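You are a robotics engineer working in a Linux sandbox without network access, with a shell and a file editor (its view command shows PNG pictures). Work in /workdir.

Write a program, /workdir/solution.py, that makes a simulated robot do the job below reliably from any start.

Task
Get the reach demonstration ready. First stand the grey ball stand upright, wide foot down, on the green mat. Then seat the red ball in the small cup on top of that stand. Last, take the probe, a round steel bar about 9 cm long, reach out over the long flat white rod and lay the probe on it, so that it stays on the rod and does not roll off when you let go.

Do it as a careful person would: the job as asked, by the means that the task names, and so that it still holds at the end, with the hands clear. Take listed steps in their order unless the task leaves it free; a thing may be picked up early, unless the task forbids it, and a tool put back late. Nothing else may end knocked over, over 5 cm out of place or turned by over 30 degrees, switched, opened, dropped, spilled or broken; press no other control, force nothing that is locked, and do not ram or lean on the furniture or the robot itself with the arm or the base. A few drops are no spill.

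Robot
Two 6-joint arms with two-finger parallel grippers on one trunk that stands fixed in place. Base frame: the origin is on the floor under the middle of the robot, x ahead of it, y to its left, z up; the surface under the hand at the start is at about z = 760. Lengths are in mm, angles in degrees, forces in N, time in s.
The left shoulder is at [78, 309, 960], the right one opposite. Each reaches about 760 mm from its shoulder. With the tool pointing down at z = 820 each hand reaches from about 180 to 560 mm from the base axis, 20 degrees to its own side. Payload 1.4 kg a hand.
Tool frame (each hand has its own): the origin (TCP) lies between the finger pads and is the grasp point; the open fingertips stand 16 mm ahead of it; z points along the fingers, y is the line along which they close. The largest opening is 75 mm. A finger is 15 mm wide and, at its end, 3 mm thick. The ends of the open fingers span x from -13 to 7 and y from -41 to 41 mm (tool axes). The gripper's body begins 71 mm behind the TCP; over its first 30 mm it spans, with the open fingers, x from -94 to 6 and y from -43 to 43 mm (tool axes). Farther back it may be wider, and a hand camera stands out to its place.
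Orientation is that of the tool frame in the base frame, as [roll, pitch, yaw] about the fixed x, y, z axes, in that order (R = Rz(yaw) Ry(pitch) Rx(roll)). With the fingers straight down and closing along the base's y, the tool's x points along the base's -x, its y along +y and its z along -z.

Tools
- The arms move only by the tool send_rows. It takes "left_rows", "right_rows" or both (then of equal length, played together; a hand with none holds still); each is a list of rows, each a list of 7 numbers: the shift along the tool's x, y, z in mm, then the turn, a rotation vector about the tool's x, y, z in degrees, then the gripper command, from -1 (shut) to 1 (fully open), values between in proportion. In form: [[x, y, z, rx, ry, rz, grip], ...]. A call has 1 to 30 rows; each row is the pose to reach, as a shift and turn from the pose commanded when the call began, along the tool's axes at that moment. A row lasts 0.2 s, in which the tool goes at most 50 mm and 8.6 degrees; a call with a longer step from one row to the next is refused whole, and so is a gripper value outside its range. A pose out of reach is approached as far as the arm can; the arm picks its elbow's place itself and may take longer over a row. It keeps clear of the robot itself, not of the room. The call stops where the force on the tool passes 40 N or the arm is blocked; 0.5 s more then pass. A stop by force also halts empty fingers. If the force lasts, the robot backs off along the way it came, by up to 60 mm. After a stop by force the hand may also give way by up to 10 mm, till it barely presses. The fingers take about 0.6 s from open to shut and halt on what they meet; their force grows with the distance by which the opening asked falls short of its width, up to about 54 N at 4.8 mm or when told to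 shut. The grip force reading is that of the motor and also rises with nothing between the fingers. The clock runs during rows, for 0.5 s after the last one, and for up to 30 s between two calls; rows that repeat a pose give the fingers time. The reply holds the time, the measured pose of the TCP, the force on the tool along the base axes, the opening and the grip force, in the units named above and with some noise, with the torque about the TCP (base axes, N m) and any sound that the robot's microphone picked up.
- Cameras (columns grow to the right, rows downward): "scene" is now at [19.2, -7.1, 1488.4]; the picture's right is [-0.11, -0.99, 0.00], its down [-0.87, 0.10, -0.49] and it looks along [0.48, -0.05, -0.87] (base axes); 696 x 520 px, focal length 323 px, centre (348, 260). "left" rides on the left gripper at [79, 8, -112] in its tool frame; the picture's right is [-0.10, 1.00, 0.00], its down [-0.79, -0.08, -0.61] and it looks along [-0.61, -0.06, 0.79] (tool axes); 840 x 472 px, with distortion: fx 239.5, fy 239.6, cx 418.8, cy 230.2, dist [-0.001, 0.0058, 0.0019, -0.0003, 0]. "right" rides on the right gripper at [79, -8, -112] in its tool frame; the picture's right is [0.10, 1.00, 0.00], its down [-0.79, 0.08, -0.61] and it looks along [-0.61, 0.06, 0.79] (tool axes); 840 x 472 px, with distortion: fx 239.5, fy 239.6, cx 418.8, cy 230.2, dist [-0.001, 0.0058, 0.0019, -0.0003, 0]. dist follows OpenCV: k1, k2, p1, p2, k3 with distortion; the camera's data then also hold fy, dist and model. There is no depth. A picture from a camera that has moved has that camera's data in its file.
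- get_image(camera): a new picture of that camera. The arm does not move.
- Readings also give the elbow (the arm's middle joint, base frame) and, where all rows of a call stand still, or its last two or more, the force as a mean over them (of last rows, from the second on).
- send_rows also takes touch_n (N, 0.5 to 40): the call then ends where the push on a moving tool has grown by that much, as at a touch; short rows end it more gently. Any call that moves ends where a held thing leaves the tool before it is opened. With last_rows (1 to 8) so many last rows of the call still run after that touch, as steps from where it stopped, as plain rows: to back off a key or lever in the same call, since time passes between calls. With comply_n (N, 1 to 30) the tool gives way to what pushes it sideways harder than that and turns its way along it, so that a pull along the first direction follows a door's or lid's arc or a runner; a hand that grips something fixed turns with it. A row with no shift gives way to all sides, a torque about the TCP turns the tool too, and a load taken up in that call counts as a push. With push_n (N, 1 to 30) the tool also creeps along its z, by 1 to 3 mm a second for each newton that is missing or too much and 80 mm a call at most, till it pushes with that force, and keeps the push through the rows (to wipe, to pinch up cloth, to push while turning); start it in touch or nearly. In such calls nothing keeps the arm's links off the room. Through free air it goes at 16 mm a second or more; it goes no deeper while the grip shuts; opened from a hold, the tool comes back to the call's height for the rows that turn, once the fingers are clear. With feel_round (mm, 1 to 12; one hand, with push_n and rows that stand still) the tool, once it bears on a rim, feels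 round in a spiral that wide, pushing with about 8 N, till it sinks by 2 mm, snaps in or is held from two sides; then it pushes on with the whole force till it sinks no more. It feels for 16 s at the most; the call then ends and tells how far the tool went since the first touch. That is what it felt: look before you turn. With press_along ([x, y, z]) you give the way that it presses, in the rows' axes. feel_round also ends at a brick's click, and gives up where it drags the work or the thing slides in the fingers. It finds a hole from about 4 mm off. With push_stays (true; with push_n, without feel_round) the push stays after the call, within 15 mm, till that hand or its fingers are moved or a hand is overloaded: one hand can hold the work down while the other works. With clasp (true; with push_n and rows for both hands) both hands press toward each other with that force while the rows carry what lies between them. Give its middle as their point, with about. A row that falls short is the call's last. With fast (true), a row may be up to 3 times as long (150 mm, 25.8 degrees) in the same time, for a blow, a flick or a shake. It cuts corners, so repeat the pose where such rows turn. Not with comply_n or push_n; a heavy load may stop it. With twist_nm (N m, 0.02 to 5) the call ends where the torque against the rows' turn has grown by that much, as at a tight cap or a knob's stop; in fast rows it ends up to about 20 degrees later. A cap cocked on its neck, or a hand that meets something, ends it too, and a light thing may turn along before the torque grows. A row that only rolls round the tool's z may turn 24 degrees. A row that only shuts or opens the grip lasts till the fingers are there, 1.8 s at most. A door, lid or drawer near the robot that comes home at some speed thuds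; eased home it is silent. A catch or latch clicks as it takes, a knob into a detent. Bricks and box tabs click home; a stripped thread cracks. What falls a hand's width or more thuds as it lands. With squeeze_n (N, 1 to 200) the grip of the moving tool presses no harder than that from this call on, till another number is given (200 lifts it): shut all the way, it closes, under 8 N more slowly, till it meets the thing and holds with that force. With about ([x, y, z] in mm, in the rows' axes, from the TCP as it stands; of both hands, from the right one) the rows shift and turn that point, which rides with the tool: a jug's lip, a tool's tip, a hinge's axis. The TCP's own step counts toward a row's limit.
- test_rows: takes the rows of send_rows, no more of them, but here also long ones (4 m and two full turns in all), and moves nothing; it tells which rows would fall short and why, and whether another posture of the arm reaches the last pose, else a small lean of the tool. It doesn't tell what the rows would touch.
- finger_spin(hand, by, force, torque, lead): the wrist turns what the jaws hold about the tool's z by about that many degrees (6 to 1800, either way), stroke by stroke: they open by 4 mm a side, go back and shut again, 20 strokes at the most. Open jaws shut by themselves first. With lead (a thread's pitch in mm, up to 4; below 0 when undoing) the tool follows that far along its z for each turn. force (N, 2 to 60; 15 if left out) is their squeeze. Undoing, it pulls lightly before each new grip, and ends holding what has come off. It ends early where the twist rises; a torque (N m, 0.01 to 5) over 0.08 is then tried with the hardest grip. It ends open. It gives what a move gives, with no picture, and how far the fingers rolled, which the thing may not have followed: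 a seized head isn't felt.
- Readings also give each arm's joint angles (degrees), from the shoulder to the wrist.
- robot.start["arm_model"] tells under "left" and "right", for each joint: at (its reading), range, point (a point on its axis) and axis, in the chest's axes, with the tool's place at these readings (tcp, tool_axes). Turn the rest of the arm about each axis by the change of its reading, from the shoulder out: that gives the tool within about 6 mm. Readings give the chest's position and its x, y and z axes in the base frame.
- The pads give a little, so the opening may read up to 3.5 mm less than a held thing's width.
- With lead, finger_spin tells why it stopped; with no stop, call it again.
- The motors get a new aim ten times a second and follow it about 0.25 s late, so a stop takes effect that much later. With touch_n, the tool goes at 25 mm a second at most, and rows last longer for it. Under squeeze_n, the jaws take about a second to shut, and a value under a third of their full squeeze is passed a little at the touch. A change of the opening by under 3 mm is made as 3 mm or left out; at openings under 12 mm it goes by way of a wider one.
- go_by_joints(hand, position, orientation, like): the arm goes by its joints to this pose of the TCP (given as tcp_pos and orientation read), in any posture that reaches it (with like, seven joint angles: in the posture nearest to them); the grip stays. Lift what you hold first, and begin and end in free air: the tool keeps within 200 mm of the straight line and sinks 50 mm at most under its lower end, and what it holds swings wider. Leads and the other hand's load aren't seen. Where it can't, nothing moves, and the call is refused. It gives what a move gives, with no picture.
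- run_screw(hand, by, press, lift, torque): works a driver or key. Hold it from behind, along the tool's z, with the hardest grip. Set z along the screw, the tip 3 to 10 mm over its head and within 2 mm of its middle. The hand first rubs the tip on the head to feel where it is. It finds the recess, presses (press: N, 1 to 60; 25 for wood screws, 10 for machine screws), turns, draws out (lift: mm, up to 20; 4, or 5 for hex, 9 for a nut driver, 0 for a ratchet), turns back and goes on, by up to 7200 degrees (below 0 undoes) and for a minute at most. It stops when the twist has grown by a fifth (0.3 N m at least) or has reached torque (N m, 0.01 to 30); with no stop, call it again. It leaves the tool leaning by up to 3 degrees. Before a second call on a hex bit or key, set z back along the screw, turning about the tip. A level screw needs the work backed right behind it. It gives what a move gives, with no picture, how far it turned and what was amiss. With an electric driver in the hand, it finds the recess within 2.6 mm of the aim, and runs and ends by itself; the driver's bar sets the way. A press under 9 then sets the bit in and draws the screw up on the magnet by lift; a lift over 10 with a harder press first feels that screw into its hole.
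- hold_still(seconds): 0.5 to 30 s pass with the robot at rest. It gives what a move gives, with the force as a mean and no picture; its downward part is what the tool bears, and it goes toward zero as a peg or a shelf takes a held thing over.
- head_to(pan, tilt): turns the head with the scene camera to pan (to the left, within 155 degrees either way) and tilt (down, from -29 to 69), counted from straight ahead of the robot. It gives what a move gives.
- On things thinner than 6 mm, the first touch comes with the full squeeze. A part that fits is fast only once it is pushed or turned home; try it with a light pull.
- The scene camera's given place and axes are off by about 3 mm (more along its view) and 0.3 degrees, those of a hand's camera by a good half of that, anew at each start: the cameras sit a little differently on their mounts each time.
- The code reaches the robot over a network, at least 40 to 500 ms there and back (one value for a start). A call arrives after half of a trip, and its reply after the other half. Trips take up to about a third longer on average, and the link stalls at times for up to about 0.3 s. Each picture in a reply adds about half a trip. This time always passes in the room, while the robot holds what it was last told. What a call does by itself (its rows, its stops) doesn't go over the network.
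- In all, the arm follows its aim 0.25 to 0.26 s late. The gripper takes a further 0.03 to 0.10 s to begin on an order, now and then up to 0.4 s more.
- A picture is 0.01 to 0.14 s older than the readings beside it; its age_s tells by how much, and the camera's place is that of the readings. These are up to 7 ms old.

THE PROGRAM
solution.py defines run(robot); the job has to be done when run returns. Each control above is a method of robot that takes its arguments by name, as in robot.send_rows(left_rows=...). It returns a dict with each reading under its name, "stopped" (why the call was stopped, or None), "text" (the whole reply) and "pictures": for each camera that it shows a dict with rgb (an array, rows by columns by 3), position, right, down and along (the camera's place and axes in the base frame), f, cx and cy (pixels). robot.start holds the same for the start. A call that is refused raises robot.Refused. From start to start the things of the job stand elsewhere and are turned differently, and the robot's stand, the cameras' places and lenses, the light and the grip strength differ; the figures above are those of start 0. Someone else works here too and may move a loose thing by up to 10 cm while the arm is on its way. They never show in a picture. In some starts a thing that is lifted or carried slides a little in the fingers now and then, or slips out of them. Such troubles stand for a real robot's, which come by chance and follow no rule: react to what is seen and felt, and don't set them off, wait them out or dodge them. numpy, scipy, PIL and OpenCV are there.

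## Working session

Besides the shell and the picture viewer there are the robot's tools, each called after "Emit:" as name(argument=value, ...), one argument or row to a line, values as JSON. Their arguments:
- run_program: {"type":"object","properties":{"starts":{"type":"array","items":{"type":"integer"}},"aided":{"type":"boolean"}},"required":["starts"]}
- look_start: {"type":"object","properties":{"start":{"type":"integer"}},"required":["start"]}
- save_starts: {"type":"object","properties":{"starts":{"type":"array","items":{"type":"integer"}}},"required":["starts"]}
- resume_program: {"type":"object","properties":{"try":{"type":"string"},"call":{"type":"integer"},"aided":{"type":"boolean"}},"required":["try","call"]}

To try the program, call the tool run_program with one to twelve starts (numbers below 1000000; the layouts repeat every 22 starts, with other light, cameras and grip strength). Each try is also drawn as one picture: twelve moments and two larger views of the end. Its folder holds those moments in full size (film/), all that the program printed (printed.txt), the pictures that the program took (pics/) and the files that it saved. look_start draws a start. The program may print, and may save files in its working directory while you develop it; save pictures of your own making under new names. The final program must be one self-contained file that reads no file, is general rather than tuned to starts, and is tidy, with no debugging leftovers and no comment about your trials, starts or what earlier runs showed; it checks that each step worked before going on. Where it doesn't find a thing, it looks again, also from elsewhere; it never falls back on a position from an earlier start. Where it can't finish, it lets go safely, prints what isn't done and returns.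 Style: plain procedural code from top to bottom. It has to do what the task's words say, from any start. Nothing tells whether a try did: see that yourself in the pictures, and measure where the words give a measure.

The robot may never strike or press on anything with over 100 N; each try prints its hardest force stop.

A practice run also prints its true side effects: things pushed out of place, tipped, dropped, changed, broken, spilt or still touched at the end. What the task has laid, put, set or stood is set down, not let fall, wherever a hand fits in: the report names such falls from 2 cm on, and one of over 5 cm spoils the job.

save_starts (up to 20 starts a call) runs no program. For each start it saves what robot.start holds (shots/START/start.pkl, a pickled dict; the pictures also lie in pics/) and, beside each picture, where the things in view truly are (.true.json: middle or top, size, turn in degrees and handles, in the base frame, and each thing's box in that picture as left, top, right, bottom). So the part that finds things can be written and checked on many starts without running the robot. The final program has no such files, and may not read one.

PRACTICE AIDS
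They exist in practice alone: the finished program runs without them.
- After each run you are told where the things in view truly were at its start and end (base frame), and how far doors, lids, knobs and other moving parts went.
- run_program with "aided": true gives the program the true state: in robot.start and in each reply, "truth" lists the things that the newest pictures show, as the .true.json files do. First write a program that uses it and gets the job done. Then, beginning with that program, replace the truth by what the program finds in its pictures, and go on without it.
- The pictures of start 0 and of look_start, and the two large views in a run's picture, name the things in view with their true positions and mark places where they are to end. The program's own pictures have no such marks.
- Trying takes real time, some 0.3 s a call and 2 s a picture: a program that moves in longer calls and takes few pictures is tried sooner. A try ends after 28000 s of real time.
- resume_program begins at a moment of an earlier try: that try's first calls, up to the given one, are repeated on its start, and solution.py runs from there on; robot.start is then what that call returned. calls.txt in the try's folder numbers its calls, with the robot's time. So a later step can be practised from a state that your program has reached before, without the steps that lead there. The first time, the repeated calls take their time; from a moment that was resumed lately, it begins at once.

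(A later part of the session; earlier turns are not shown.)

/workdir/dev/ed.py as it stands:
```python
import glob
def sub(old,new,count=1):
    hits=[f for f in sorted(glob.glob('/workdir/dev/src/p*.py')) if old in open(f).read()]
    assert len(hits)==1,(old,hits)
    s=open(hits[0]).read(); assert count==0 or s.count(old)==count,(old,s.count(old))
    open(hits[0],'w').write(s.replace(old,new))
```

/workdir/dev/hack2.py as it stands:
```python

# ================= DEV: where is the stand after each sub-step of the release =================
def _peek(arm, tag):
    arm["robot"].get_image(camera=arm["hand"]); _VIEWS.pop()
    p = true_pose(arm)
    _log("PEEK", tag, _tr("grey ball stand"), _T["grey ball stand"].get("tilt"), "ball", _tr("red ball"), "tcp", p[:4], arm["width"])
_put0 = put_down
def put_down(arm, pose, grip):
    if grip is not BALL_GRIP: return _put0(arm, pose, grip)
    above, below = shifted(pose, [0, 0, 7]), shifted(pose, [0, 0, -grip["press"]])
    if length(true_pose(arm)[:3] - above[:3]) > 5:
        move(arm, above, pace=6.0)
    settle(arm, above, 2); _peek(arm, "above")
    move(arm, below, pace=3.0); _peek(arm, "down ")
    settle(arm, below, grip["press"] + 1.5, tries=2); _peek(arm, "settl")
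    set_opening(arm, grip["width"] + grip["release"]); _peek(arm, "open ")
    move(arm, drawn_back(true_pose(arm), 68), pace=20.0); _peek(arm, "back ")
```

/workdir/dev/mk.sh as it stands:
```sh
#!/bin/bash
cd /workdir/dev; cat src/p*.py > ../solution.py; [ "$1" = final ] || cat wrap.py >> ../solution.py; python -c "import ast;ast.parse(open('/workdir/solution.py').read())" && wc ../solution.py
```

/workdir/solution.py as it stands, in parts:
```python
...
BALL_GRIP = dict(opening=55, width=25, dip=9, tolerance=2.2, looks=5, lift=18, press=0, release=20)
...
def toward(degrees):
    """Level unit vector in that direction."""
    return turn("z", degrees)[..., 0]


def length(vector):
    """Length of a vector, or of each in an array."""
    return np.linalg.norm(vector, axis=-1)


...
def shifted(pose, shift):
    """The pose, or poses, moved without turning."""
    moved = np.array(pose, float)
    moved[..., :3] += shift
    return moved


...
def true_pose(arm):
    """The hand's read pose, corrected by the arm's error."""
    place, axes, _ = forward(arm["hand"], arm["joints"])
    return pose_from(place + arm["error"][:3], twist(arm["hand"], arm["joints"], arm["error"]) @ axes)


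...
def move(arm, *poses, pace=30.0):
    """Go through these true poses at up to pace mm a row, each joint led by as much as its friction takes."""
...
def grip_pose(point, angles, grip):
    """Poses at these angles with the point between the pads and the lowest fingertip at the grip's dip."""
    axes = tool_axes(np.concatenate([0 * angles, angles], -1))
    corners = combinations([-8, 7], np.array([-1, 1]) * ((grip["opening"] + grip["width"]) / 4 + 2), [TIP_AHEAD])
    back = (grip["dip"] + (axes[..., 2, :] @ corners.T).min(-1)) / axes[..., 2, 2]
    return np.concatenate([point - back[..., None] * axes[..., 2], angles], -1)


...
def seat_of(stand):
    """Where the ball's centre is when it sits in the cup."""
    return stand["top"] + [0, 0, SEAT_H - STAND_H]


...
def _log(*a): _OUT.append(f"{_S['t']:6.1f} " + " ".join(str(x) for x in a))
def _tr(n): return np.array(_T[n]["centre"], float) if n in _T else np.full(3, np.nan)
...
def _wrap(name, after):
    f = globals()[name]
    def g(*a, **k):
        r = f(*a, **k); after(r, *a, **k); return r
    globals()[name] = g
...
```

```bash
cd /workdir/dev; python - <<'E'
from ed import sub
sub('''    """Bring the held ball to just above the cup. Gives the pose at which it is seated."""''',
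 '''    """Bring the held ball to just above the cup. Gives the pose for letting go, the fingertips just over the rim."""''')
sub('''        if length(shift[:2]) < 1.8 and shift[2] > -11:
''','''        put[2] = max(put[2], grip_pose(seat_of(stand), put[3:], dict(BALL_GRIP, dip=5))[2])
        if length(shift[:2]) < 1.8 and true_pose(arm)[2] - put[2] < 11:
''')
sub("BALL_GRIP = dict(opening=55, width=25, dip=9,", "BALL_GRIP = dict(opening=55, width=25, dip=8,")
E
cat > hack3.py <<'E'

# ================= DEV: lays the probe beside the rod once =================
_H3 = {"done": False}
_por0 = probe_over_rod
def probe_over_rod(arm, mat, rod, put, hold):
    put = _por0(arm, mat, rod, put, hold)
    if put is None or _H3["done"]: return put
    _H3["done"] = True
    rng = np.random.default_rng(int(abs(arm["joints"]).sum() * 1000))
    way = toward(rod["yaw"] + 90); way = way * np.sign(way[0])
    d = rng.uniform(31, 42) * (1 if rng.random() < 0.75 else -1)
    put = shifted(put, d * way + [0, 0, -2])
    move(arm, shifted(put, [0, 0, 17]), pace=6.0)
    _log("HACK beside", round(d, 1))
    return put
_wrap("roll_clear", lambda r, *a: _log("HACK rolled", _tr("steel probe")))
E
./mk.sh; cat hack2.py hack3.py >> ../solution.py; awk 'length>120' src/*.py
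```

```text
 1425  9302 70752 ../solution.py
```

Emit:
run_program(
  starts=[34,51,52,54,47,53,44,46],
  aided=true,
)

```text
start 34: the program ran to its end; ended at 287 s after 209 calls; force stops 0; side effects: none; picture: runs/020_start34/film.png
truly, at the start (base frame, mm): grey ball stand middle [389.0, 150.0, 793.0], turned -90.0 degrees; green grid mat middle [636.0, 10.0, 761.0], turned -90.0 degrees; red ball middle [465.0, -57.0, 775.0], turned 30.0 degrees; ball stand cup top [387.0, 150.0, 819.0], turned -90.0 degrees; steel probe middle [509.0, -212.0, 768.0], turned 170.0 degrees; white rod middle [270.0, -76.0, 764.0], turned 106.0 degrees; paper letter x middle [498.0, 237.0, 762.0], turned -90.0 degrees; aluminium profile post middle [678.0, -164.0, 840.0], turned -88.0 degrees; media web key middle [435.0, -440.0, 793.0], slid to -0.0 (shut 0.0, open 1.0); esc key middle [407.0, -449.0, 793.0], slid to -0.0 (shut 0.0, open 3.0); grave key middle [387.0, -459.0, 791.0], slid to -0.0 (shut 0.0, open 3.0); tab key middle [372.0, -472.0, 790.0], slid to -0.0 (shut 0.0, open 3.0); media mail key middle [443.0, -457.0, 793.0], slid to -0.0 (shut 0.0, open 1.0); one key middle [396.0, -476.0, 791.0], slid to -0.0 (shut 0.0, open 3.0); caps key middle [356.0, -482.0, 788.0], slid to -0.0 (shut 0.0, open 3.0); media find key middle [452.0, -474.0, 793.0], slid to -0.0 (shut 0.0, open 1.0)
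truly, at the end (base frame, mm): grey ball stand middle [467.0, 107.0, 794.0], turned -90.0 degrees; green grid mat middle [636.0, 10.0, 761.0], turned -90.0 degrees; red ball middle [467.0, 107.0, 834.0], turned 31.0 degrees; ball stand cup top [467.0, 107.0, 820.0], turned -90.0 degrees; steel probe middle [260.0, -62.0, 770.0], turned -75.0 degrees; white rod middle [268.0, -77.0, 764.0], turned 105.0 degrees; ctrl key middle [321.0, -497.0, 785.0], slid to -0.0 (shut 0.0, open 3.0); fn key middle [333.0, -521.0, 785.0], slid to -0.0 (shut 0.0, open 3.0); shift key middle [342.0, -495.0, 787.0], slid to -0.0 (shut 0.0, open 3.0); alt key middle [344.0, -542.0, 785.0], slid to -0.0 (shut 0.0, open 3.0); letter z key middle [355.0, -523.0, 787.0], slid to -0.0 (shut 0.0, open 3.0); caps key middle [356.0, -482.0, 788.0], slid to -0.0 (shut 0.0, open 3.0); letter x key middle [364.0, -540.0, 787.0], slid to -0.0 (shut 0.0, open 3.0); letter a key middle [368.0, -506.0, 788.0], slid to -0.0 (shut 0.0, open 3.0); tab key middle [372.0, -472.0, 790.0], slid to -0.0 (shut 0.0, open 3.0); letter s key middle [377.0, -523.0, 788.0], slid to -0.0 (shut 0.0, open 3.0)
truly, parts that move: media web key slides from 0 (shut) to 1 (open) mm: -0 at the start, -0 to -0 on the way, -0 at the end; esc key slides from 0 (shut) to 3 (open) mm: -0 at the start, -0 to -0 on the way, -0 at the end; grave key slides from 0 (shut) to 3 (open) mm: -0 at the start, -0 to -0 on the way, -0 at the end; tab key slides from 0 (shut) to 3 (open) mm: -0 at the start, -0 to -0 on the way, -0 at the end; media mail key slides from 0 (shut) to 1 (open) mm: -0 at the start, -0 to -0 on the way, -0 at the end; one key slides from 0 (shut) to 3 (open) mm: -0 at the start, -0 to -0 on the way, -0 at the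 end; caps key slides from 0 (shut) to 3 (open) mm: -0 at the start, -0 to -0 on the way, -0 at the end; media find key slides from 0 (shut) to 1 (open) mm: -0 at the start, -0 to -0 on the way, -0 at the end
Done: stand on the mat, ball in the cup, probe on the rod
t 286.4 pics 45 tries 5 stops 0

start 51: the program ran to its end; ended at 344 s after 243 calls; force stops 0; side effects: none; picture: runs/020_start51/film.png
truly, at the start (base frame, mm): grey ball stand middle [439.0, 300.0, 793.0], turned -90.0 degrees; green grid mat middle [686.0, 160.0, 761.0], turned -90.0 degrees; red ball middle [606.0, 274.0, 775.0], turned -133.0 degrees; ball stand cup top [437.0, 300.0, 819.0], turned -90.0 degrees; steel probe middle [534.0, -49.0, 768.0], turned 116.0 degrees; white rod middle [352.0, 118.0, 764.0], turned 93.0 degrees; grave key middle [437.0, -309.0, 791.0], slid to -0.0 (shut 0.0, open 3.0); esc key middle [457.0, -299.0, 793.0], slid to -0.0 (shut 0.0, open 3.0); tab key middle [422.0, -322.0, 790.0], slid to -0.0 (shut 0.0, open 3.0); caps key middle [406.0, -332.0, 788.0], slid to -0.0 (shut 0.0, open 3.0); ctrl key middle [371.0, -347.0, 785.0], slid to -0.0 (shut 0.0, open 3.0); media web key middle [485.0, -290.0, 793.0], slid to -0.0 (shut 0.0, open 1.0); shift key middle [392.0, -345.0, 787.0], slid to -0.0 (shut 0.0, open 3.0); one key middle [446.0, -326.0, 791.0], slid to -0.0 (shut 0.0, open 3.0); letter q key middle [433.0, -343.0, 790.0], slid to -0.0 (shut 0.0, open 3.0); media mail key middle [493.0, -307.0, 793.0], slid to -0.0 (shut 0.0, open 1.0)
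truly, at the end (base frame, mm): grey ball stand middle [507.0, 164.0, 794.0], turned -105.0 degrees; green grid mat middle [686.0, 160.0, 761.0], turned -90.0 degrees; red ball middle [507.0, 164.0, 834.0], turned -144.0 degrees; ball stand cup top [507.0, 164.0, 820.0], turned -105.0 degrees; steel probe middle [346.0, 81.0, 770.0], turned 93.0 degrees; white rod middle [347.0, 118.0, 764.0], turned 93.0 degrees; alt key middle [394.0, -392.0, 785.0], slid to -0.0 (shut 0.0, open 3.0); fn key middle [383.0, -371.0, 785.0], slid to -0.0 (shut 0.0, open 3.0); ctrl key middle [371.0, -347.0, 785.0], slid to -0.0 (shut 0.0, open 3.0); space key middle [429.0, -462.0, 785.0], slid to -0.0 (shut 0.0, open 3.0); letter x key middle [414.0, -390.0, 787.0], slid to -0.0 (shut 0.0, open 3.0); letter z key middle [405.0, -373.0, 787.0], slid to -0.0 (shut 0.0, open 3.0); letter c key middle [423.0, -407.0, 787.0], slid to -0.0 (shut 0.0, open 3.0); letter v key middle [431.0, -424.0, 787.0], slid to -0.0 (shut 0.0, open 3.0); shift key middle [392.0, -345.0, 787.0], slid to -0.0 (shut 0.0, open 3.0); letter b key middle [440.0, -441.0, 787.0], slid to -0.0 (shut 0.0, open 3.0)
truly, parts that move: grave key slides from 0 (shut) to 3 (open) mm: -0 at the start, -0 to -0 on the way, -0 at the end; esc key slides from 0 (shut) to 3 (open) mm: -0 at the start, -0 to -0 on the way, -0 at the end; tab key slides from 0 (shut) to 3 (open) mm: -0 at the start, -0 to -0 on the way, -0 at the end; caps key slides from 0 (shut) to 3 (open) mm: -0 at the start, -0 to -0 on the way, -0 at the end; ctrl key slides from 0 (shut) to 3 (open) mm: -0 at the start, -0 to -0 on the way, -0 at the end; media web key slides from 0 (shut) to 1 (open) mm: -0 at the start, -0 to -0 on the way, -0 at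 the end; shift key slides from 0 (shut) to 3 (open) mm: -0 at the start, -0 to -0 on the way, -0 at the end; one key slides from 0 (shut) to 3 (open) mm: -0 at the start, -0 to -0 on the way, -0 at the end
Done: stand on the mat, ball in the cup, probe on the rod
t 344.4 pics 53 tries 6 stops 1

start 52: the program ran to its end; ended at 434 s after 280 calls; force stops 0; side effects: none; picture: runs/020_start52/film.png
truly, at the start (base frame, mm): grey ball stand middle [389.0, 300.0, 793.0], turned -90.0 degrees; green grid mat middle [636.0, 160.0, 761.0], turned -90.0 degrees; red ball middle [451.0, 226.0, 775.0], turned 36.0 degrees; ball stand cup top [387.0, 300.0, 819.0], turned -90.0 degrees; steel probe middle [556.0, -83.0, 768.0], turned 109.0 degrees; white rod middle [303.0, 133.0, 764.0], turned 84.0 degrees; paper letter x middle [498.0, 387.0, 762.0], turned -90.0 degrees; esc key middle [407.0, -299.0, 793.0], slid to -0.0 (shut 0.0, open 3.0); grave key middle [387.0, -309.0, 791.0], slid to -0.0 (shut 0.0, open 3.0); media web key middle [435.0, -290.0, 793.0], slid to -0.0 (shut 0.0, open 1.0); tab key middle [372.0, -322.0, 790.0], slid to -0.0 (shut 0.0, open 3.0); caps key middle [356.0, -332.0, 788.0], slid to -0.0 (shut 0.0, open 3.0); one key middle [396.0, -326.0, 791.0], slid to -0.0 (shut 0.0, open 3.0); media mail key middle [443.0, -307.0, 793.0], slid to -0.0 (shut 0.0, open 1.0); ctrl key middle [321.0, -347.0, 785.0], slid to -0.0 (shut 0.0, open 3.0); shift key middle [342.0, -345.0, 787.0], slid to -0.0 (shut 0.0, open 3.0)
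truly, at the end (base frame, mm): grey ball stand middle [571.0, 252.0, 794.0], turned -88.0 degrees; green grid mat middle [636.0, 160.0, 761.0], turned -90.0 degrees; red ball middle [571.0, 252.0, 834.0], turned 17.0 degrees; ball stand cup top [571.0, 252.0, 820.0], turned -88.0 degrees; steel probe middle [204.0, 120.0, 768.0], turned 77.0 degrees; white rod middle [263.0, 138.0, 764.0], turned 77.0 degrees; alt key middle [344.0, -392.0, 785.0], slid to -0.0 (shut 0.0, open 3.0); fn key middle [333.0, -371.0, 785.0], slid to -0.0 (shut 0.0, open 3.0); ctrl key middle [321.0, -347.0, 785.0], slid to -0.0 (shut 0.0, open 3.0); space key middle [379.0, -462.0, 785.0], slid to -0.0 (shut 0.0, open 3.0); letter x key middle [364.0, -390.0, 787.0], slid to -0.0 (shut 0.0, open 3.0); letter c key middle [373.0, -407.0, 787.0], slid to -0.0 (shut 0.0, open 3.0); letter z key middle [355.0, -373.0, 787.0], slid to -0.0 (shut 0.0, open 3.0); letter v key middle [381.0, -424.0, 787.0], slid to -0.0 (shut 0.0, open 3.0); letter b key middle [390.0, -441.0, 787.0], slid to -0.0 (shut 0.0, open 3.0); shift key middle [342.0, -345.0, 787.0], slid to -0.0 (shut 0.0, open 3.0)
truly, parts that move: esc key slides from 0 (shut) to 3 (open) mm: -0 at the start, -0 to -0 on the way, -0 at the end; grave key slides from 0 (shut) to 3 (open) mm: -0 at the start, -0 to -0 on the way, -0 at the end; media web key slides from 0 (shut) to 1 (open) mm: -0 at the start, -0 to -0 on the way, -0 at the end; tab key slides from 0 (shut) to 3 (open) mm: -0 at the start, -0 to -0 on the way, -0 at the end; caps key slides from 0 (shut) to 3 (open) mm: -0 at the start, -0 to -0 on the way, -0 at the end; one key slides from 0 (shut) to 3 (open) mm: -0 at the start, -0 to -0 on the way, -0 at the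 end; media mail key slides from 0 (shut) to 1 (open) mm: -0 at the start, -0 to -0 on the way, -0 at the end; ctrl key slides from 0 (shut) to 3 (open) mm: -0 at the start, -0 to -0 on the way, -0 at the end
Done: stand on the mat, ball in the cup, probe on the rod
t 434.4 pics 58 tries 9 stops 0

start 54: the program ran to its end; ended at 506 s after 311 calls; force stops 0; side effects: rod was pushed out of place; picture: runs/020_start54/film.png
truly, at the start (base frame, mm): grey ball stand middle [389.0, 200.0, 793.0], turned -90.0 degrees; green grid mat middle [636.0, 60.0, 761.0], turned -90.0 degrees; red ball middle [547.0, 8.0, 775.0], turned 127.0 degrees; ball stand cup top [387.0, 200.0, 819.0], turned -90.0 degrees; steel probe middle [488.0, -207.0, 768.0], turned 156.0 degrees; white rod middle [292.0, -39.0, 764.0], turned 96.0 degrees; esc key middle [407.0, -399.0, 793.0], slid to -0.0 (shut 0.0, open 3.0); paper letter x middle [497.0, 287.0, 762.0], turned -90.0 degrees; grave key middle [387.0, -409.0, 791.0], slid to -0.0 (shut 0.0, open 3.0); blue cube middle [520.0, 650.0, 775.0], turned -79.0 degrees; media web key middle [435.0, -390.0, 793.0], slid to -0.0 (shut 0.0, open 1.0); tab key middle [372.0, -422.0, 790.0], slid to -0.0 (shut 0.0, open 3.0); caps key middle [356.0, -432.0, 788.0], slid to -0.0 (shut 0.0, open 3.0); one key middle [396.0, -426.0, 791.0], slid to -0.0 (shut 0.0, open 3.0); media mail key middle [444.0, -407.0, 793.0], slid to -0.0 (shut 0.0, open 1.0); ctrl key middle [322.0, -447.0, 785.0], slid to -0.0 (shut 0.0, open 3.0)
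truly, at the end (base frame, mm): grey ball stand middle [538.0, 156.0, 794.0], turned -78.0 degrees; green grid mat middle [636.0, 60.0, 761.0], turned -90.0 degrees; red ball middle [538.0, 156.0, 834.0], turned -171.0 degrees; ball stand cup top [538.0, 156.0, 820.0], turned -78.0 degrees; steel probe middle [400.0, -25.0, 768.0], turned -88.0 degrees; white rod middle [358.0, -39.0, 764.0], turned 91.0 degrees; ctrl key middle [322.0, -447.0, 785.0], slid to -0.0 (shut 0.0, open 3.0); fn key middle [333.0, -471.0, 785.0], slid to -0.0 (shut 0.0, open 3.0); alt key middle [344.0, -492.0, 785.0], slid to -0.0 (shut 0.0, open 3.0); shift key middle [342.0, -445.0, 787.0], slid to -0.0 (shut 0.0, open 3.0); letter z key middle [356.0, -473.0, 787.0], slid to -0.0 (shut 0.0, open 3.0); letter x key middle [364.0, -490.0, 787.0], slid to -0.0 (shut 0.0, open 3.0); caps key middle [356.0, -432.0, 788.0], slid to -0.0 (shut 0.0, open 3.0); letter c key middle [373.0, -507.0, 787.0], slid to -0.0 (shut 0.0, open 3.0); letter a key middle [368.0, -456.0, 788.0], slid to -0.0 (shut 0.0, open 3.0); letter s key middle [377.0, -473.0, 788.0], slid to -0.0 (shut 0.0, open 3.0)
truly, parts that move: esc key slides from 0 (shut) to 3 (open) mm: -0 at the start, -0 to -0 on the way, -0 at the end; grave key slides from 0 (shut) to 3 (open) mm: -0 at the start, -0 to -0 on the way, -0 at the end; media web key slides from 0 (shut) to 1 (open) mm: -0 at the start, -0 to -0 on the way, -0 at the end; tab key slides from 0 (shut) to 3 (open) mm: -0 at the start, -0 to -0 on the way, -0 at the end; caps key slides from 0 (shut) to 3 (open) mm: -0 at the start, -0 to -0 on the way, -0 at the end; one key slides from 0 (shut) to 3 (open) mm: -0 at the start, -0 to -0 on the way, -0 at the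 end; media mail key slides from 0 (shut) to 1 (open) mm: -0 at the start, -0 to -0 on the way, -0 at the end; ctrl key slides from 0 (shut) to 3 (open) mm: -0 at the start, -0 to -0 on the way, -0 at the end
Done: stand on the mat, ball in the cup, probe on the rod
t 506.3 pics 68 tries 9 stops 0

start 47: the program ran to its end; ended at 369 s after 221 calls; force stops 0; side effects: none; picture: runs/020_start47/film.png
truly, at the start (base frame, mm): grey ball stand middle [439.0, 150.0, 793.0], turned -90.0 degrees; green grid mat middle [686.0, 10.0, 761.0], turned -90.0 degrees; red ball middle [566.0, -56.0, 775.0], turned -89.0 degrees; ball stand cup top [437.0, 150.0, 819.0], turned -90.0 degrees; steel probe middle [495.0, -187.0, 768.0], turned -161.0 degrees; white rod middle [264.0, -149.0, 764.0], turned -85.0 degrees; blue cube middle [570.0, 600.0, 775.0], turned -79.0 degrees; esc key middle [457.0, -449.0, 793.0], slid to -0.0 (shut 0.0, open 3.0); grave key middle [437.0, -459.0, 791.0], slid to -0.0 (shut 0.0, open 3.0); media web key middle [485.0, -440.0, 793.0], slid to -0.0 (shut 0.0, open 1.0); tab key middle [422.0, -472.0, 790.0], slid to -0.0 (shut 0.0, open 3.0); paper letter x middle [548.0, 237.0, 762.0], turned -90.0 degrees; caps key middle [406.0, -482.0, 788.0], slid to -0.0 (shut 0.0, open 3.0); one key middle [446.0, -476.0, 791.0], slid to -0.0 (shut 0.0, open 3.0); media mail key middle [493.0, -457.0, 793.0], slid to -0.0 (shut 0.0, open 1.0); ctrl key middle [371.0, -497.0, 785.0], slid to -0.0 (shut 0.0, open 3.0)
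truly, at the end (base frame, mm): grey ball stand middle [507.0, 52.0, 794.0], turned -91.0 degrees; green grid mat middle [686.0, 10.0, 761.0], turned -90.0 degrees; red ball middle [507.0, 52.0, 834.0], turned -94.0 degrees; ball stand cup top [507.0, 52.0, 820.0], turned -91.0 degrees; steel probe middle [252.0, -113.0, 770.0], turned -85.0 degrees; white rod middle [257.0, -150.0, 764.0], turned -84.0 degrees; ctrl key middle [371.0, -497.0, 785.0], slid to -0.0 (shut 0.0, open 3.0); fn key middle [383.0, -521.0, 785.0], slid to -0.0 (shut 0.0, open 3.0); shift key middle [392.0, -495.0, 787.0], slid to -0.0 (shut 0.0, open 3.0); alt key middle [394.0, -542.0, 785.0], slid to -0.0 (shut 0.0, open 3.0); letter z key middle [405.0, -523.0, 787.0], slid to -0.0 (shut 0.0, open 3.0); caps key middle [406.0, -482.0, 788.0], slid to -0.0 (shut 0.0, open 3.0); letter x key middle [414.0, -540.0, 787.0], slid to -0.0 (shut 0.0, open 3.0); letter a key middle [418.0, -506.0, 788.0], slid to -0.0 (shut 0.0, open 3.0); tab key middle [422.0, -472.0, 790.0], slid to -0.0 (shut 0.0, open 3.0); letter s key middle [427.0, -523.0, 788.0], slid to -0.0 (shut 0.0, open 3.0)
truly, parts that move: esc key slides from 0 (shut) to 3 (open) mm: -0 at the start, -0 to -0 on the way, -0 at the end; grave key slides from 0 (shut) to 3 (open) mm: -0 at the start, -0 to -0 on the way, -0 at the end; media web key slides from 0 (shut) to 1 (open) mm: -0 at the start, -0 to -0 on the way, -0 at the end; tab key slides from 0 (shut) to 3 (open) mm: -0 at the start, -0 to -0 on the way, -0 at the end; caps key slides from 0 (shut) to 3 (open) mm: -0 at the start, -0 to -0 on the way, -0 at the end; one key slides from 0 (shut) to 3 (open) mm: -0 at the start, -0 to -0 on the way, -0 at the end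; media mail key slides from 0 (shut) to 1 (open) mm: -0 at the start, -0 to -0 on the way, -0 at the end; ctrl key slides from 0 (shut) to 3 (open) mm: -0 at the start, -0 to -0 on the way, -0 at the end
Done: stand on the mat, ball in the cup, probe on the rod
t 368.8 pics 48 tries 5 stops 0

start 53: the program ran to its end; ended at 414 s after 258 calls; force stops 0; side effects: none; picture: runs/020_start53/film.png
truly, at the start (base frame, mm): grey ball stand middle [387.0, 49.0, 793.0], turned 179.0 degrees; green grid mat middle [636.0, -40.0, 761.0], turned -90.0 degrees; red ball middle [571.0, -19.0, 775.0], turned 123.0 degrees; ball stand cup top [385.0, 49.0, 819.0], turned 179.0 degrees; steel probe middle [598.0, -273.0, 768.0], turned -150.0 degrees; white rod middle [271.0, -202.0, 764.0], turned -98.0 degrees; paper letter x middle [498.0, 187.0, 762.0], turned -90.0 degrees; esc key middle [407.0, -499.0, 793.0], slid to -0.0 (shut 0.0, open 3.0); media web key middle [435.0, -490.0, 793.0], slid to -0.0 (shut 0.0, open 1.0); grave key middle [387.0, -509.0, 791.0], slid to -0.0 (shut 0.0, open 3.0); aluminium profile post middle [678.0, -214.0, 840.0], turned -88.0 degrees; tab key middle [372.0, -522.0, 790.0], slid to -0.0 (shut 0.0, open 3.0); black notched shim middle [672.0, -1.0, 764.0], turned -90.0 degrees; media mail key middle [443.0, -507.0, 793.0], slid to -0.0 (shut 0.0, open 1.0); caps key middle [356.0, -532.0, 788.0], slid to -0.0 (shut 0.0, open 3.0); one key middle [396.0, -526.0, 791.0], slid to -0.0 (shut 0.0, open 3.0)
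truly, at the end (base frame, mm): grey ball stand middle [460.0, 57.0, 794.0], turned -151.0 degrees; green grid mat middle [636.0, -40.0, 761.0], turned -90.0 degrees; red ball middle [460.0, 57.0, 834.0], turned 139.0 degrees; ball stand cup top [460.0, 57.0, 820.0], turned -151.0 degrees; steel probe middle [267.0, -200.0, 770.0], turned -96.0 degrees; white rod middle [264.0, -202.0, 764.0], turned -97.0 degrees; ctrl key middle [321.0, -547.0, 785.0], slid to -0.0 (shut 0.0, open 3.0); fn key middle [333.0, -571.0, 785.0], slid to -0.0 (shut 0.0, open 3.0); shift key middle [342.0, -545.0, 787.0], slid to -0.0 (shut 0.0, open 3.0); caps key middle [356.0, -532.0, 788.0], slid to -0.0 (shut 0.0, open 3.0); alt key middle [344.0, -592.0, 785.0], slid to -0.0 (shut 0.0, open 3.0); letter z key middle [355.0, -573.0, 787.0], slid to -0.0 (shut 0.0, open 3.0); letter a key middle [368.0, -556.0, 788.0], slid to -0.0 (shut 0.0, open 3.0); tab key middle [372.0, -522.0, 790.0], slid to -0.0 (shut 0.0, open 3.0); letter x key middle [364.0, -590.0, 787.0], slid to -0.0 (shut 0.0, open 3.0); letter s key middle [377.0, -573.0, 788.0], slid to -0.0 (shut 0.0, open 3.0)
truly, parts that move: esc key slides from 0 (shut) to 3 (open) mm: -0 at the start, -0 to -0 on the way, -0 at the end; media web key slides from 0 (shut) to 1 (open) mm: -0 at the start, -0 to -0 on the way, -0 at the end; grave key slides from 0 (shut) to 3 (open) mm: -0 at the start, -0 to -0 on the way, -0 at the end; tab key slides from 0 (shut) to 3 (open) mm: -0 at the start, -0 to -0 on the way, -0 at the end; media mail key slides from 0 (shut) to 1 (open) mm: -0 at the start, -0 to -0 on the way, -0 at the end; caps key slides from 0 (shut) to 3 (open) mm: -0 at the start, -0 to -0 on the way, -0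 at the end; one key slides from 0 (shut) to 3 (open) mm: -0 at the start, -0 to -0 on the way, -0 at the end; ctrl key slides from 0 (shut) to 3 (open) mm: -0 at the start, -0 to -0 on the way, -0 at the end
Done: stand on the mat, ball in the cup, probe on the rod
t 413.9 pics 58 tries 6 stops 0

start 44: the program ran to its end; ended at 484 s after 273 calls; force stops 0; side effects: rod was pushed out of place; picture: runs/020_start44/film.png
truly, at the start (base frame, mm): grey ball stand middle [439.0, 100.0, 793.0], turned -90.0 degrees; green grid mat middle [686.0, -40.0, 761.0], turned -90.0 degrees; red ball middle [586.0, 14.0, 775.0], turned -124.0 degrees; ball stand cup top [437.0, 100.0, 819.0], turned -90.0 degrees; steel probe middle [539.0, -324.0, 768.0], turned -43.0 degrees; white rod middle [317.0, -149.0, 764.0], turned 99.0 degrees; blue cube middle [570.0, 550.0, 775.0], turned -79.0 degrees; yellow cube middle [590.0, 605.0, 775.0], turned -88.0 degrees; red cube middle [570.0, 660.0, 775.0], turned -97.0 degrees; yellow ball middle [653.0, 430.0, 777.0], turned -90.0 degrees; black ball tray middle [650.0, 430.0, 771.0], turned -86.0 degrees; paper letter x middle [548.0, 187.0, 762.0], turned -90.0 degrees; yellow wiping cloth middle [297.0, 818.0, 761.0], its own corners [[166.0, 935.0, 761.0], [178.0, 696.0, 762.0], [420.0, 706.0, 761.0], [408.0, 945.0, 761.0]], 100% lying open; blue ball middle [661.0, 390.0, 777.0], turned -90.0 degrees; esc key middle [457.0, -499.0, 793.0], slid to -0.0 (shut 0.0, open 3.0); grave key middle [437.0, -509.0, 791.0], slid to -0.0 (shut 0.0, open 3.0)
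truly, at the end (base frame, mm): grey ball stand middle [512.0, -87.0, 794.0], turned -105.0 degrees; green grid mat middle [686.0, -40.0, 761.0], turned -90.0 degrees; red ball middle [512.0, -87.0, 834.0], turned -93.0 degrees; ball stand cup top [512.0, -87.0, 820.0], turned -105.0 degrees; steel probe middle [446.0, -156.0, 768.0], turned -74.0 degrees; white rod middle [409.0, -129.0, 764.0], turned 106.0 degrees; ctrl key middle [371.0, -547.0, 785.0], slid to -0.0 (shut 0.0, open 3.0); fn key middle [383.0, -571.0, 785.0], slid to -0.0 (shut 0.0, open 3.0); shift key middle [392.0, -545.0, 787.0], slid to -0.0 (shut 0.0, open 3.0); caps key middle [406.0, -532.0, 788.0], slid to -0.0 (shut 0.0, open 3.0); alt key middle [394.0, -592.0, 785.0], slid to -0.0 (shut 0.0, open 3.0); letter z key middle [405.0, -573.0, 787.0], slid to -0.0 (shut 0.0, open 3.0); tab key middle [422.0, -522.0, 790.0], slid to -0.0 (shut 0.0, open 3.0); letter a key middle [418.0, -556.0, 788.0], slid to -0.0 (shut 0.0, open 3.0); letter x key middle [414.0, -590.0, 787.0], slid to -0.0 (shut 0.0, open 3.0); letter s key middle [427.0, -573.0, 788.0], slid to -0.0 (shut 0.0, open 3.0)
truly, parts that move: esc key slides from 0 (shut) to 3 (open) mm: -0 at the start, -0 to -0 on the way, -0 at the end; grave key slides from 0 (shut) to 3 (open) mm: -0 at the start, -0 to -0 on the way, -0 at the end; media web key slides from 0 (shut) to 1 (open) mm: -0 at the start, -0 to -0 on the way, -0 at the end; tab key slides from 0 (shut) to 3 (open) mm: -0 at the start, -0 to -0 on the way, -0 at the end; ctrl key slides from 0 (shut) to 3 (open) mm: -0 at the start, -0 to -0 on the way, -0 at the end; fn key slides from 0 (shut) to 3 (open) mm: -0 at the start, -0 to -0 on the way, -0 at the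 end; shift key slides from 0 (shut) to 3 (open) mm: -0 at the start, -0 to -0 on the way, -0 at the end; caps key slides from 0 (shut) to 3 (open) mm: -0 at the start, -0 to -0 on the way, -0 at the end
Done: stand on the mat, ball in the cup, probe on the rod
t 483.4 pics 55 tries 9 stops 0

start 46: the program ran to its end; ended at 366 s after 213 calls; force stops 0; side effects: none; picture: runs/020_start46/film.png
truly, at the start (base frame, mm): grey ball stand middle [439.0, 100.0, 793.0], turned -90.0 degrees; green grid mat middle [686.0, -40.0, 761.0], turned -90.0 degrees; red ball middle [591.0, 70.0, 775.0], turned -172.0 degrees; ball stand cup top [437.0, 100.0, 819.0], turned -90.0 degrees; steel probe middle [658.0, -302.0, 768.0], turned 60.0 degrees; white rod middle [307.0, -132.0, 764.0], turned -100.0 degrees; blue cube middle [570.0, 550.0, 775.0], turned -79.0 degrees; yellow cube middle [590.0, 605.0, 775.0], turned -88.0 degrees; red cube middle [570.0, 660.0, 775.0], turned -97.0 degrees; yellow wiping cloth middle [297.0, 818.0, 761.0], its own corners [[166.0, 935.0, 761.0], [178.0, 696.0, 762.0], [420.0, 706.0, 761.0], [408.0, 945.0, 761.0]], 100% lying open; esc key middle [457.0, -499.0, 793.0], slid to -0.0 (shut 0.0, open 3.0); yellow ball middle [653.0, 430.0, 777.0], turned -90.0 degrees; grave key middle [437.0, -509.0, 791.0], slid to -0.0 (shut 0.0, open 3.0); media web key middle [485.0, -490.0, 793.0], slid to -0.0 (shut 0.0, open 1.0); black ball tray middle [650.0, 430.0, 771.0], turned -86.0 degrees; paper letter x middle [548.0, 187.0, 762.0], turned -90.0 degrees
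truly, at the end (base frame, mm): grey ball stand middle [511.0, -34.0, 794.0], turned -91.0 degrees; green grid mat middle [686.0, -40.0, 761.0], turned -90.0 degrees; red ball middle [511.0, -34.0, 834.0], turned -172.0 degrees; ball stand cup top [511.0, -34.0, 820.0], turned -91.0 degrees; steel probe middle [310.0, -98.0, 770.0], turned 79.0 degrees; white rod middle [309.0, -132.0, 764.0], turned -101.0 degrees; ctrl key middle [371.0, -547.0, 785.0], slid to -0.0 (shut 0.0, open 3.0); fn key middle [383.0, -571.0, 785.0], slid to -0.0 (shut 0.0, open 3.0); shift key middle [392.0, -545.0, 787.0], slid to -0.0 (shut 0.0, open 3.0); caps key middle [406.0, -532.0, 788.0], slid to -0.0 (shut 0.0, open 3.0); alt key middle [394.0, -592.0, 785.0], slid to -0.0 (shut 0.0, open 3.0); letter z key middle [405.0, -573.0, 787.0], slid to -0.0 (shut 0.0, open 3.0); tab key middle [422.0, -522.0, 790.0], slid to -0.0 (shut 0.0, open 3.0); letter a key middle [418.0, -556.0, 788.0], slid to -0.0 (shut 0.0, open 3.0); letter x key middle [414.0, -590.0, 787.0], slid to -0.0 (shut 0.0, open 3.0); letter s key middle [427.0, -573.0, 788.0], slid to -0.0 (shut 0.0, open 3.0)
truly, parts that move: esc key slides from 0 (shut) to 3 (open) mm: -0 at the start, -0 to -0 on the way, -0 at the end; grave key slides from 0 (shut) to 3 (open) mm: -0 at the start, -0 to -0 on the way, -0 at the end; media web key slides from 0 (shut) to 1 (open) mm: -0 at the start, -0 to -0 on the way, -0 at the end; tab key slides from 0 (shut) to 3 (open) mm: -0 at the start, -0 to -0 on the way, -0 at the end; caps key slides from 0 (shut) to 3 (open) mm: -0 at the start, -0 to -0 on the way, -0 at the end; one key slides from 0 (shut) to 3 (open) mm: -0 at the start, -0 to -0 on the way, -0 at the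 end; media mail key slides from 0 (shut) to 1 (open) mm: -0 at the start, -0 to -0 on the way, -0 at the end; ctrl key slides from 0 (shut) to 3 (open) mm: -0 at the start, -0 to -0 on the way, -0 at the end
Done: stand on the mat, ball in the cup, probe on the rod
t 365.1 pics 46 tries 6 stops 0
```

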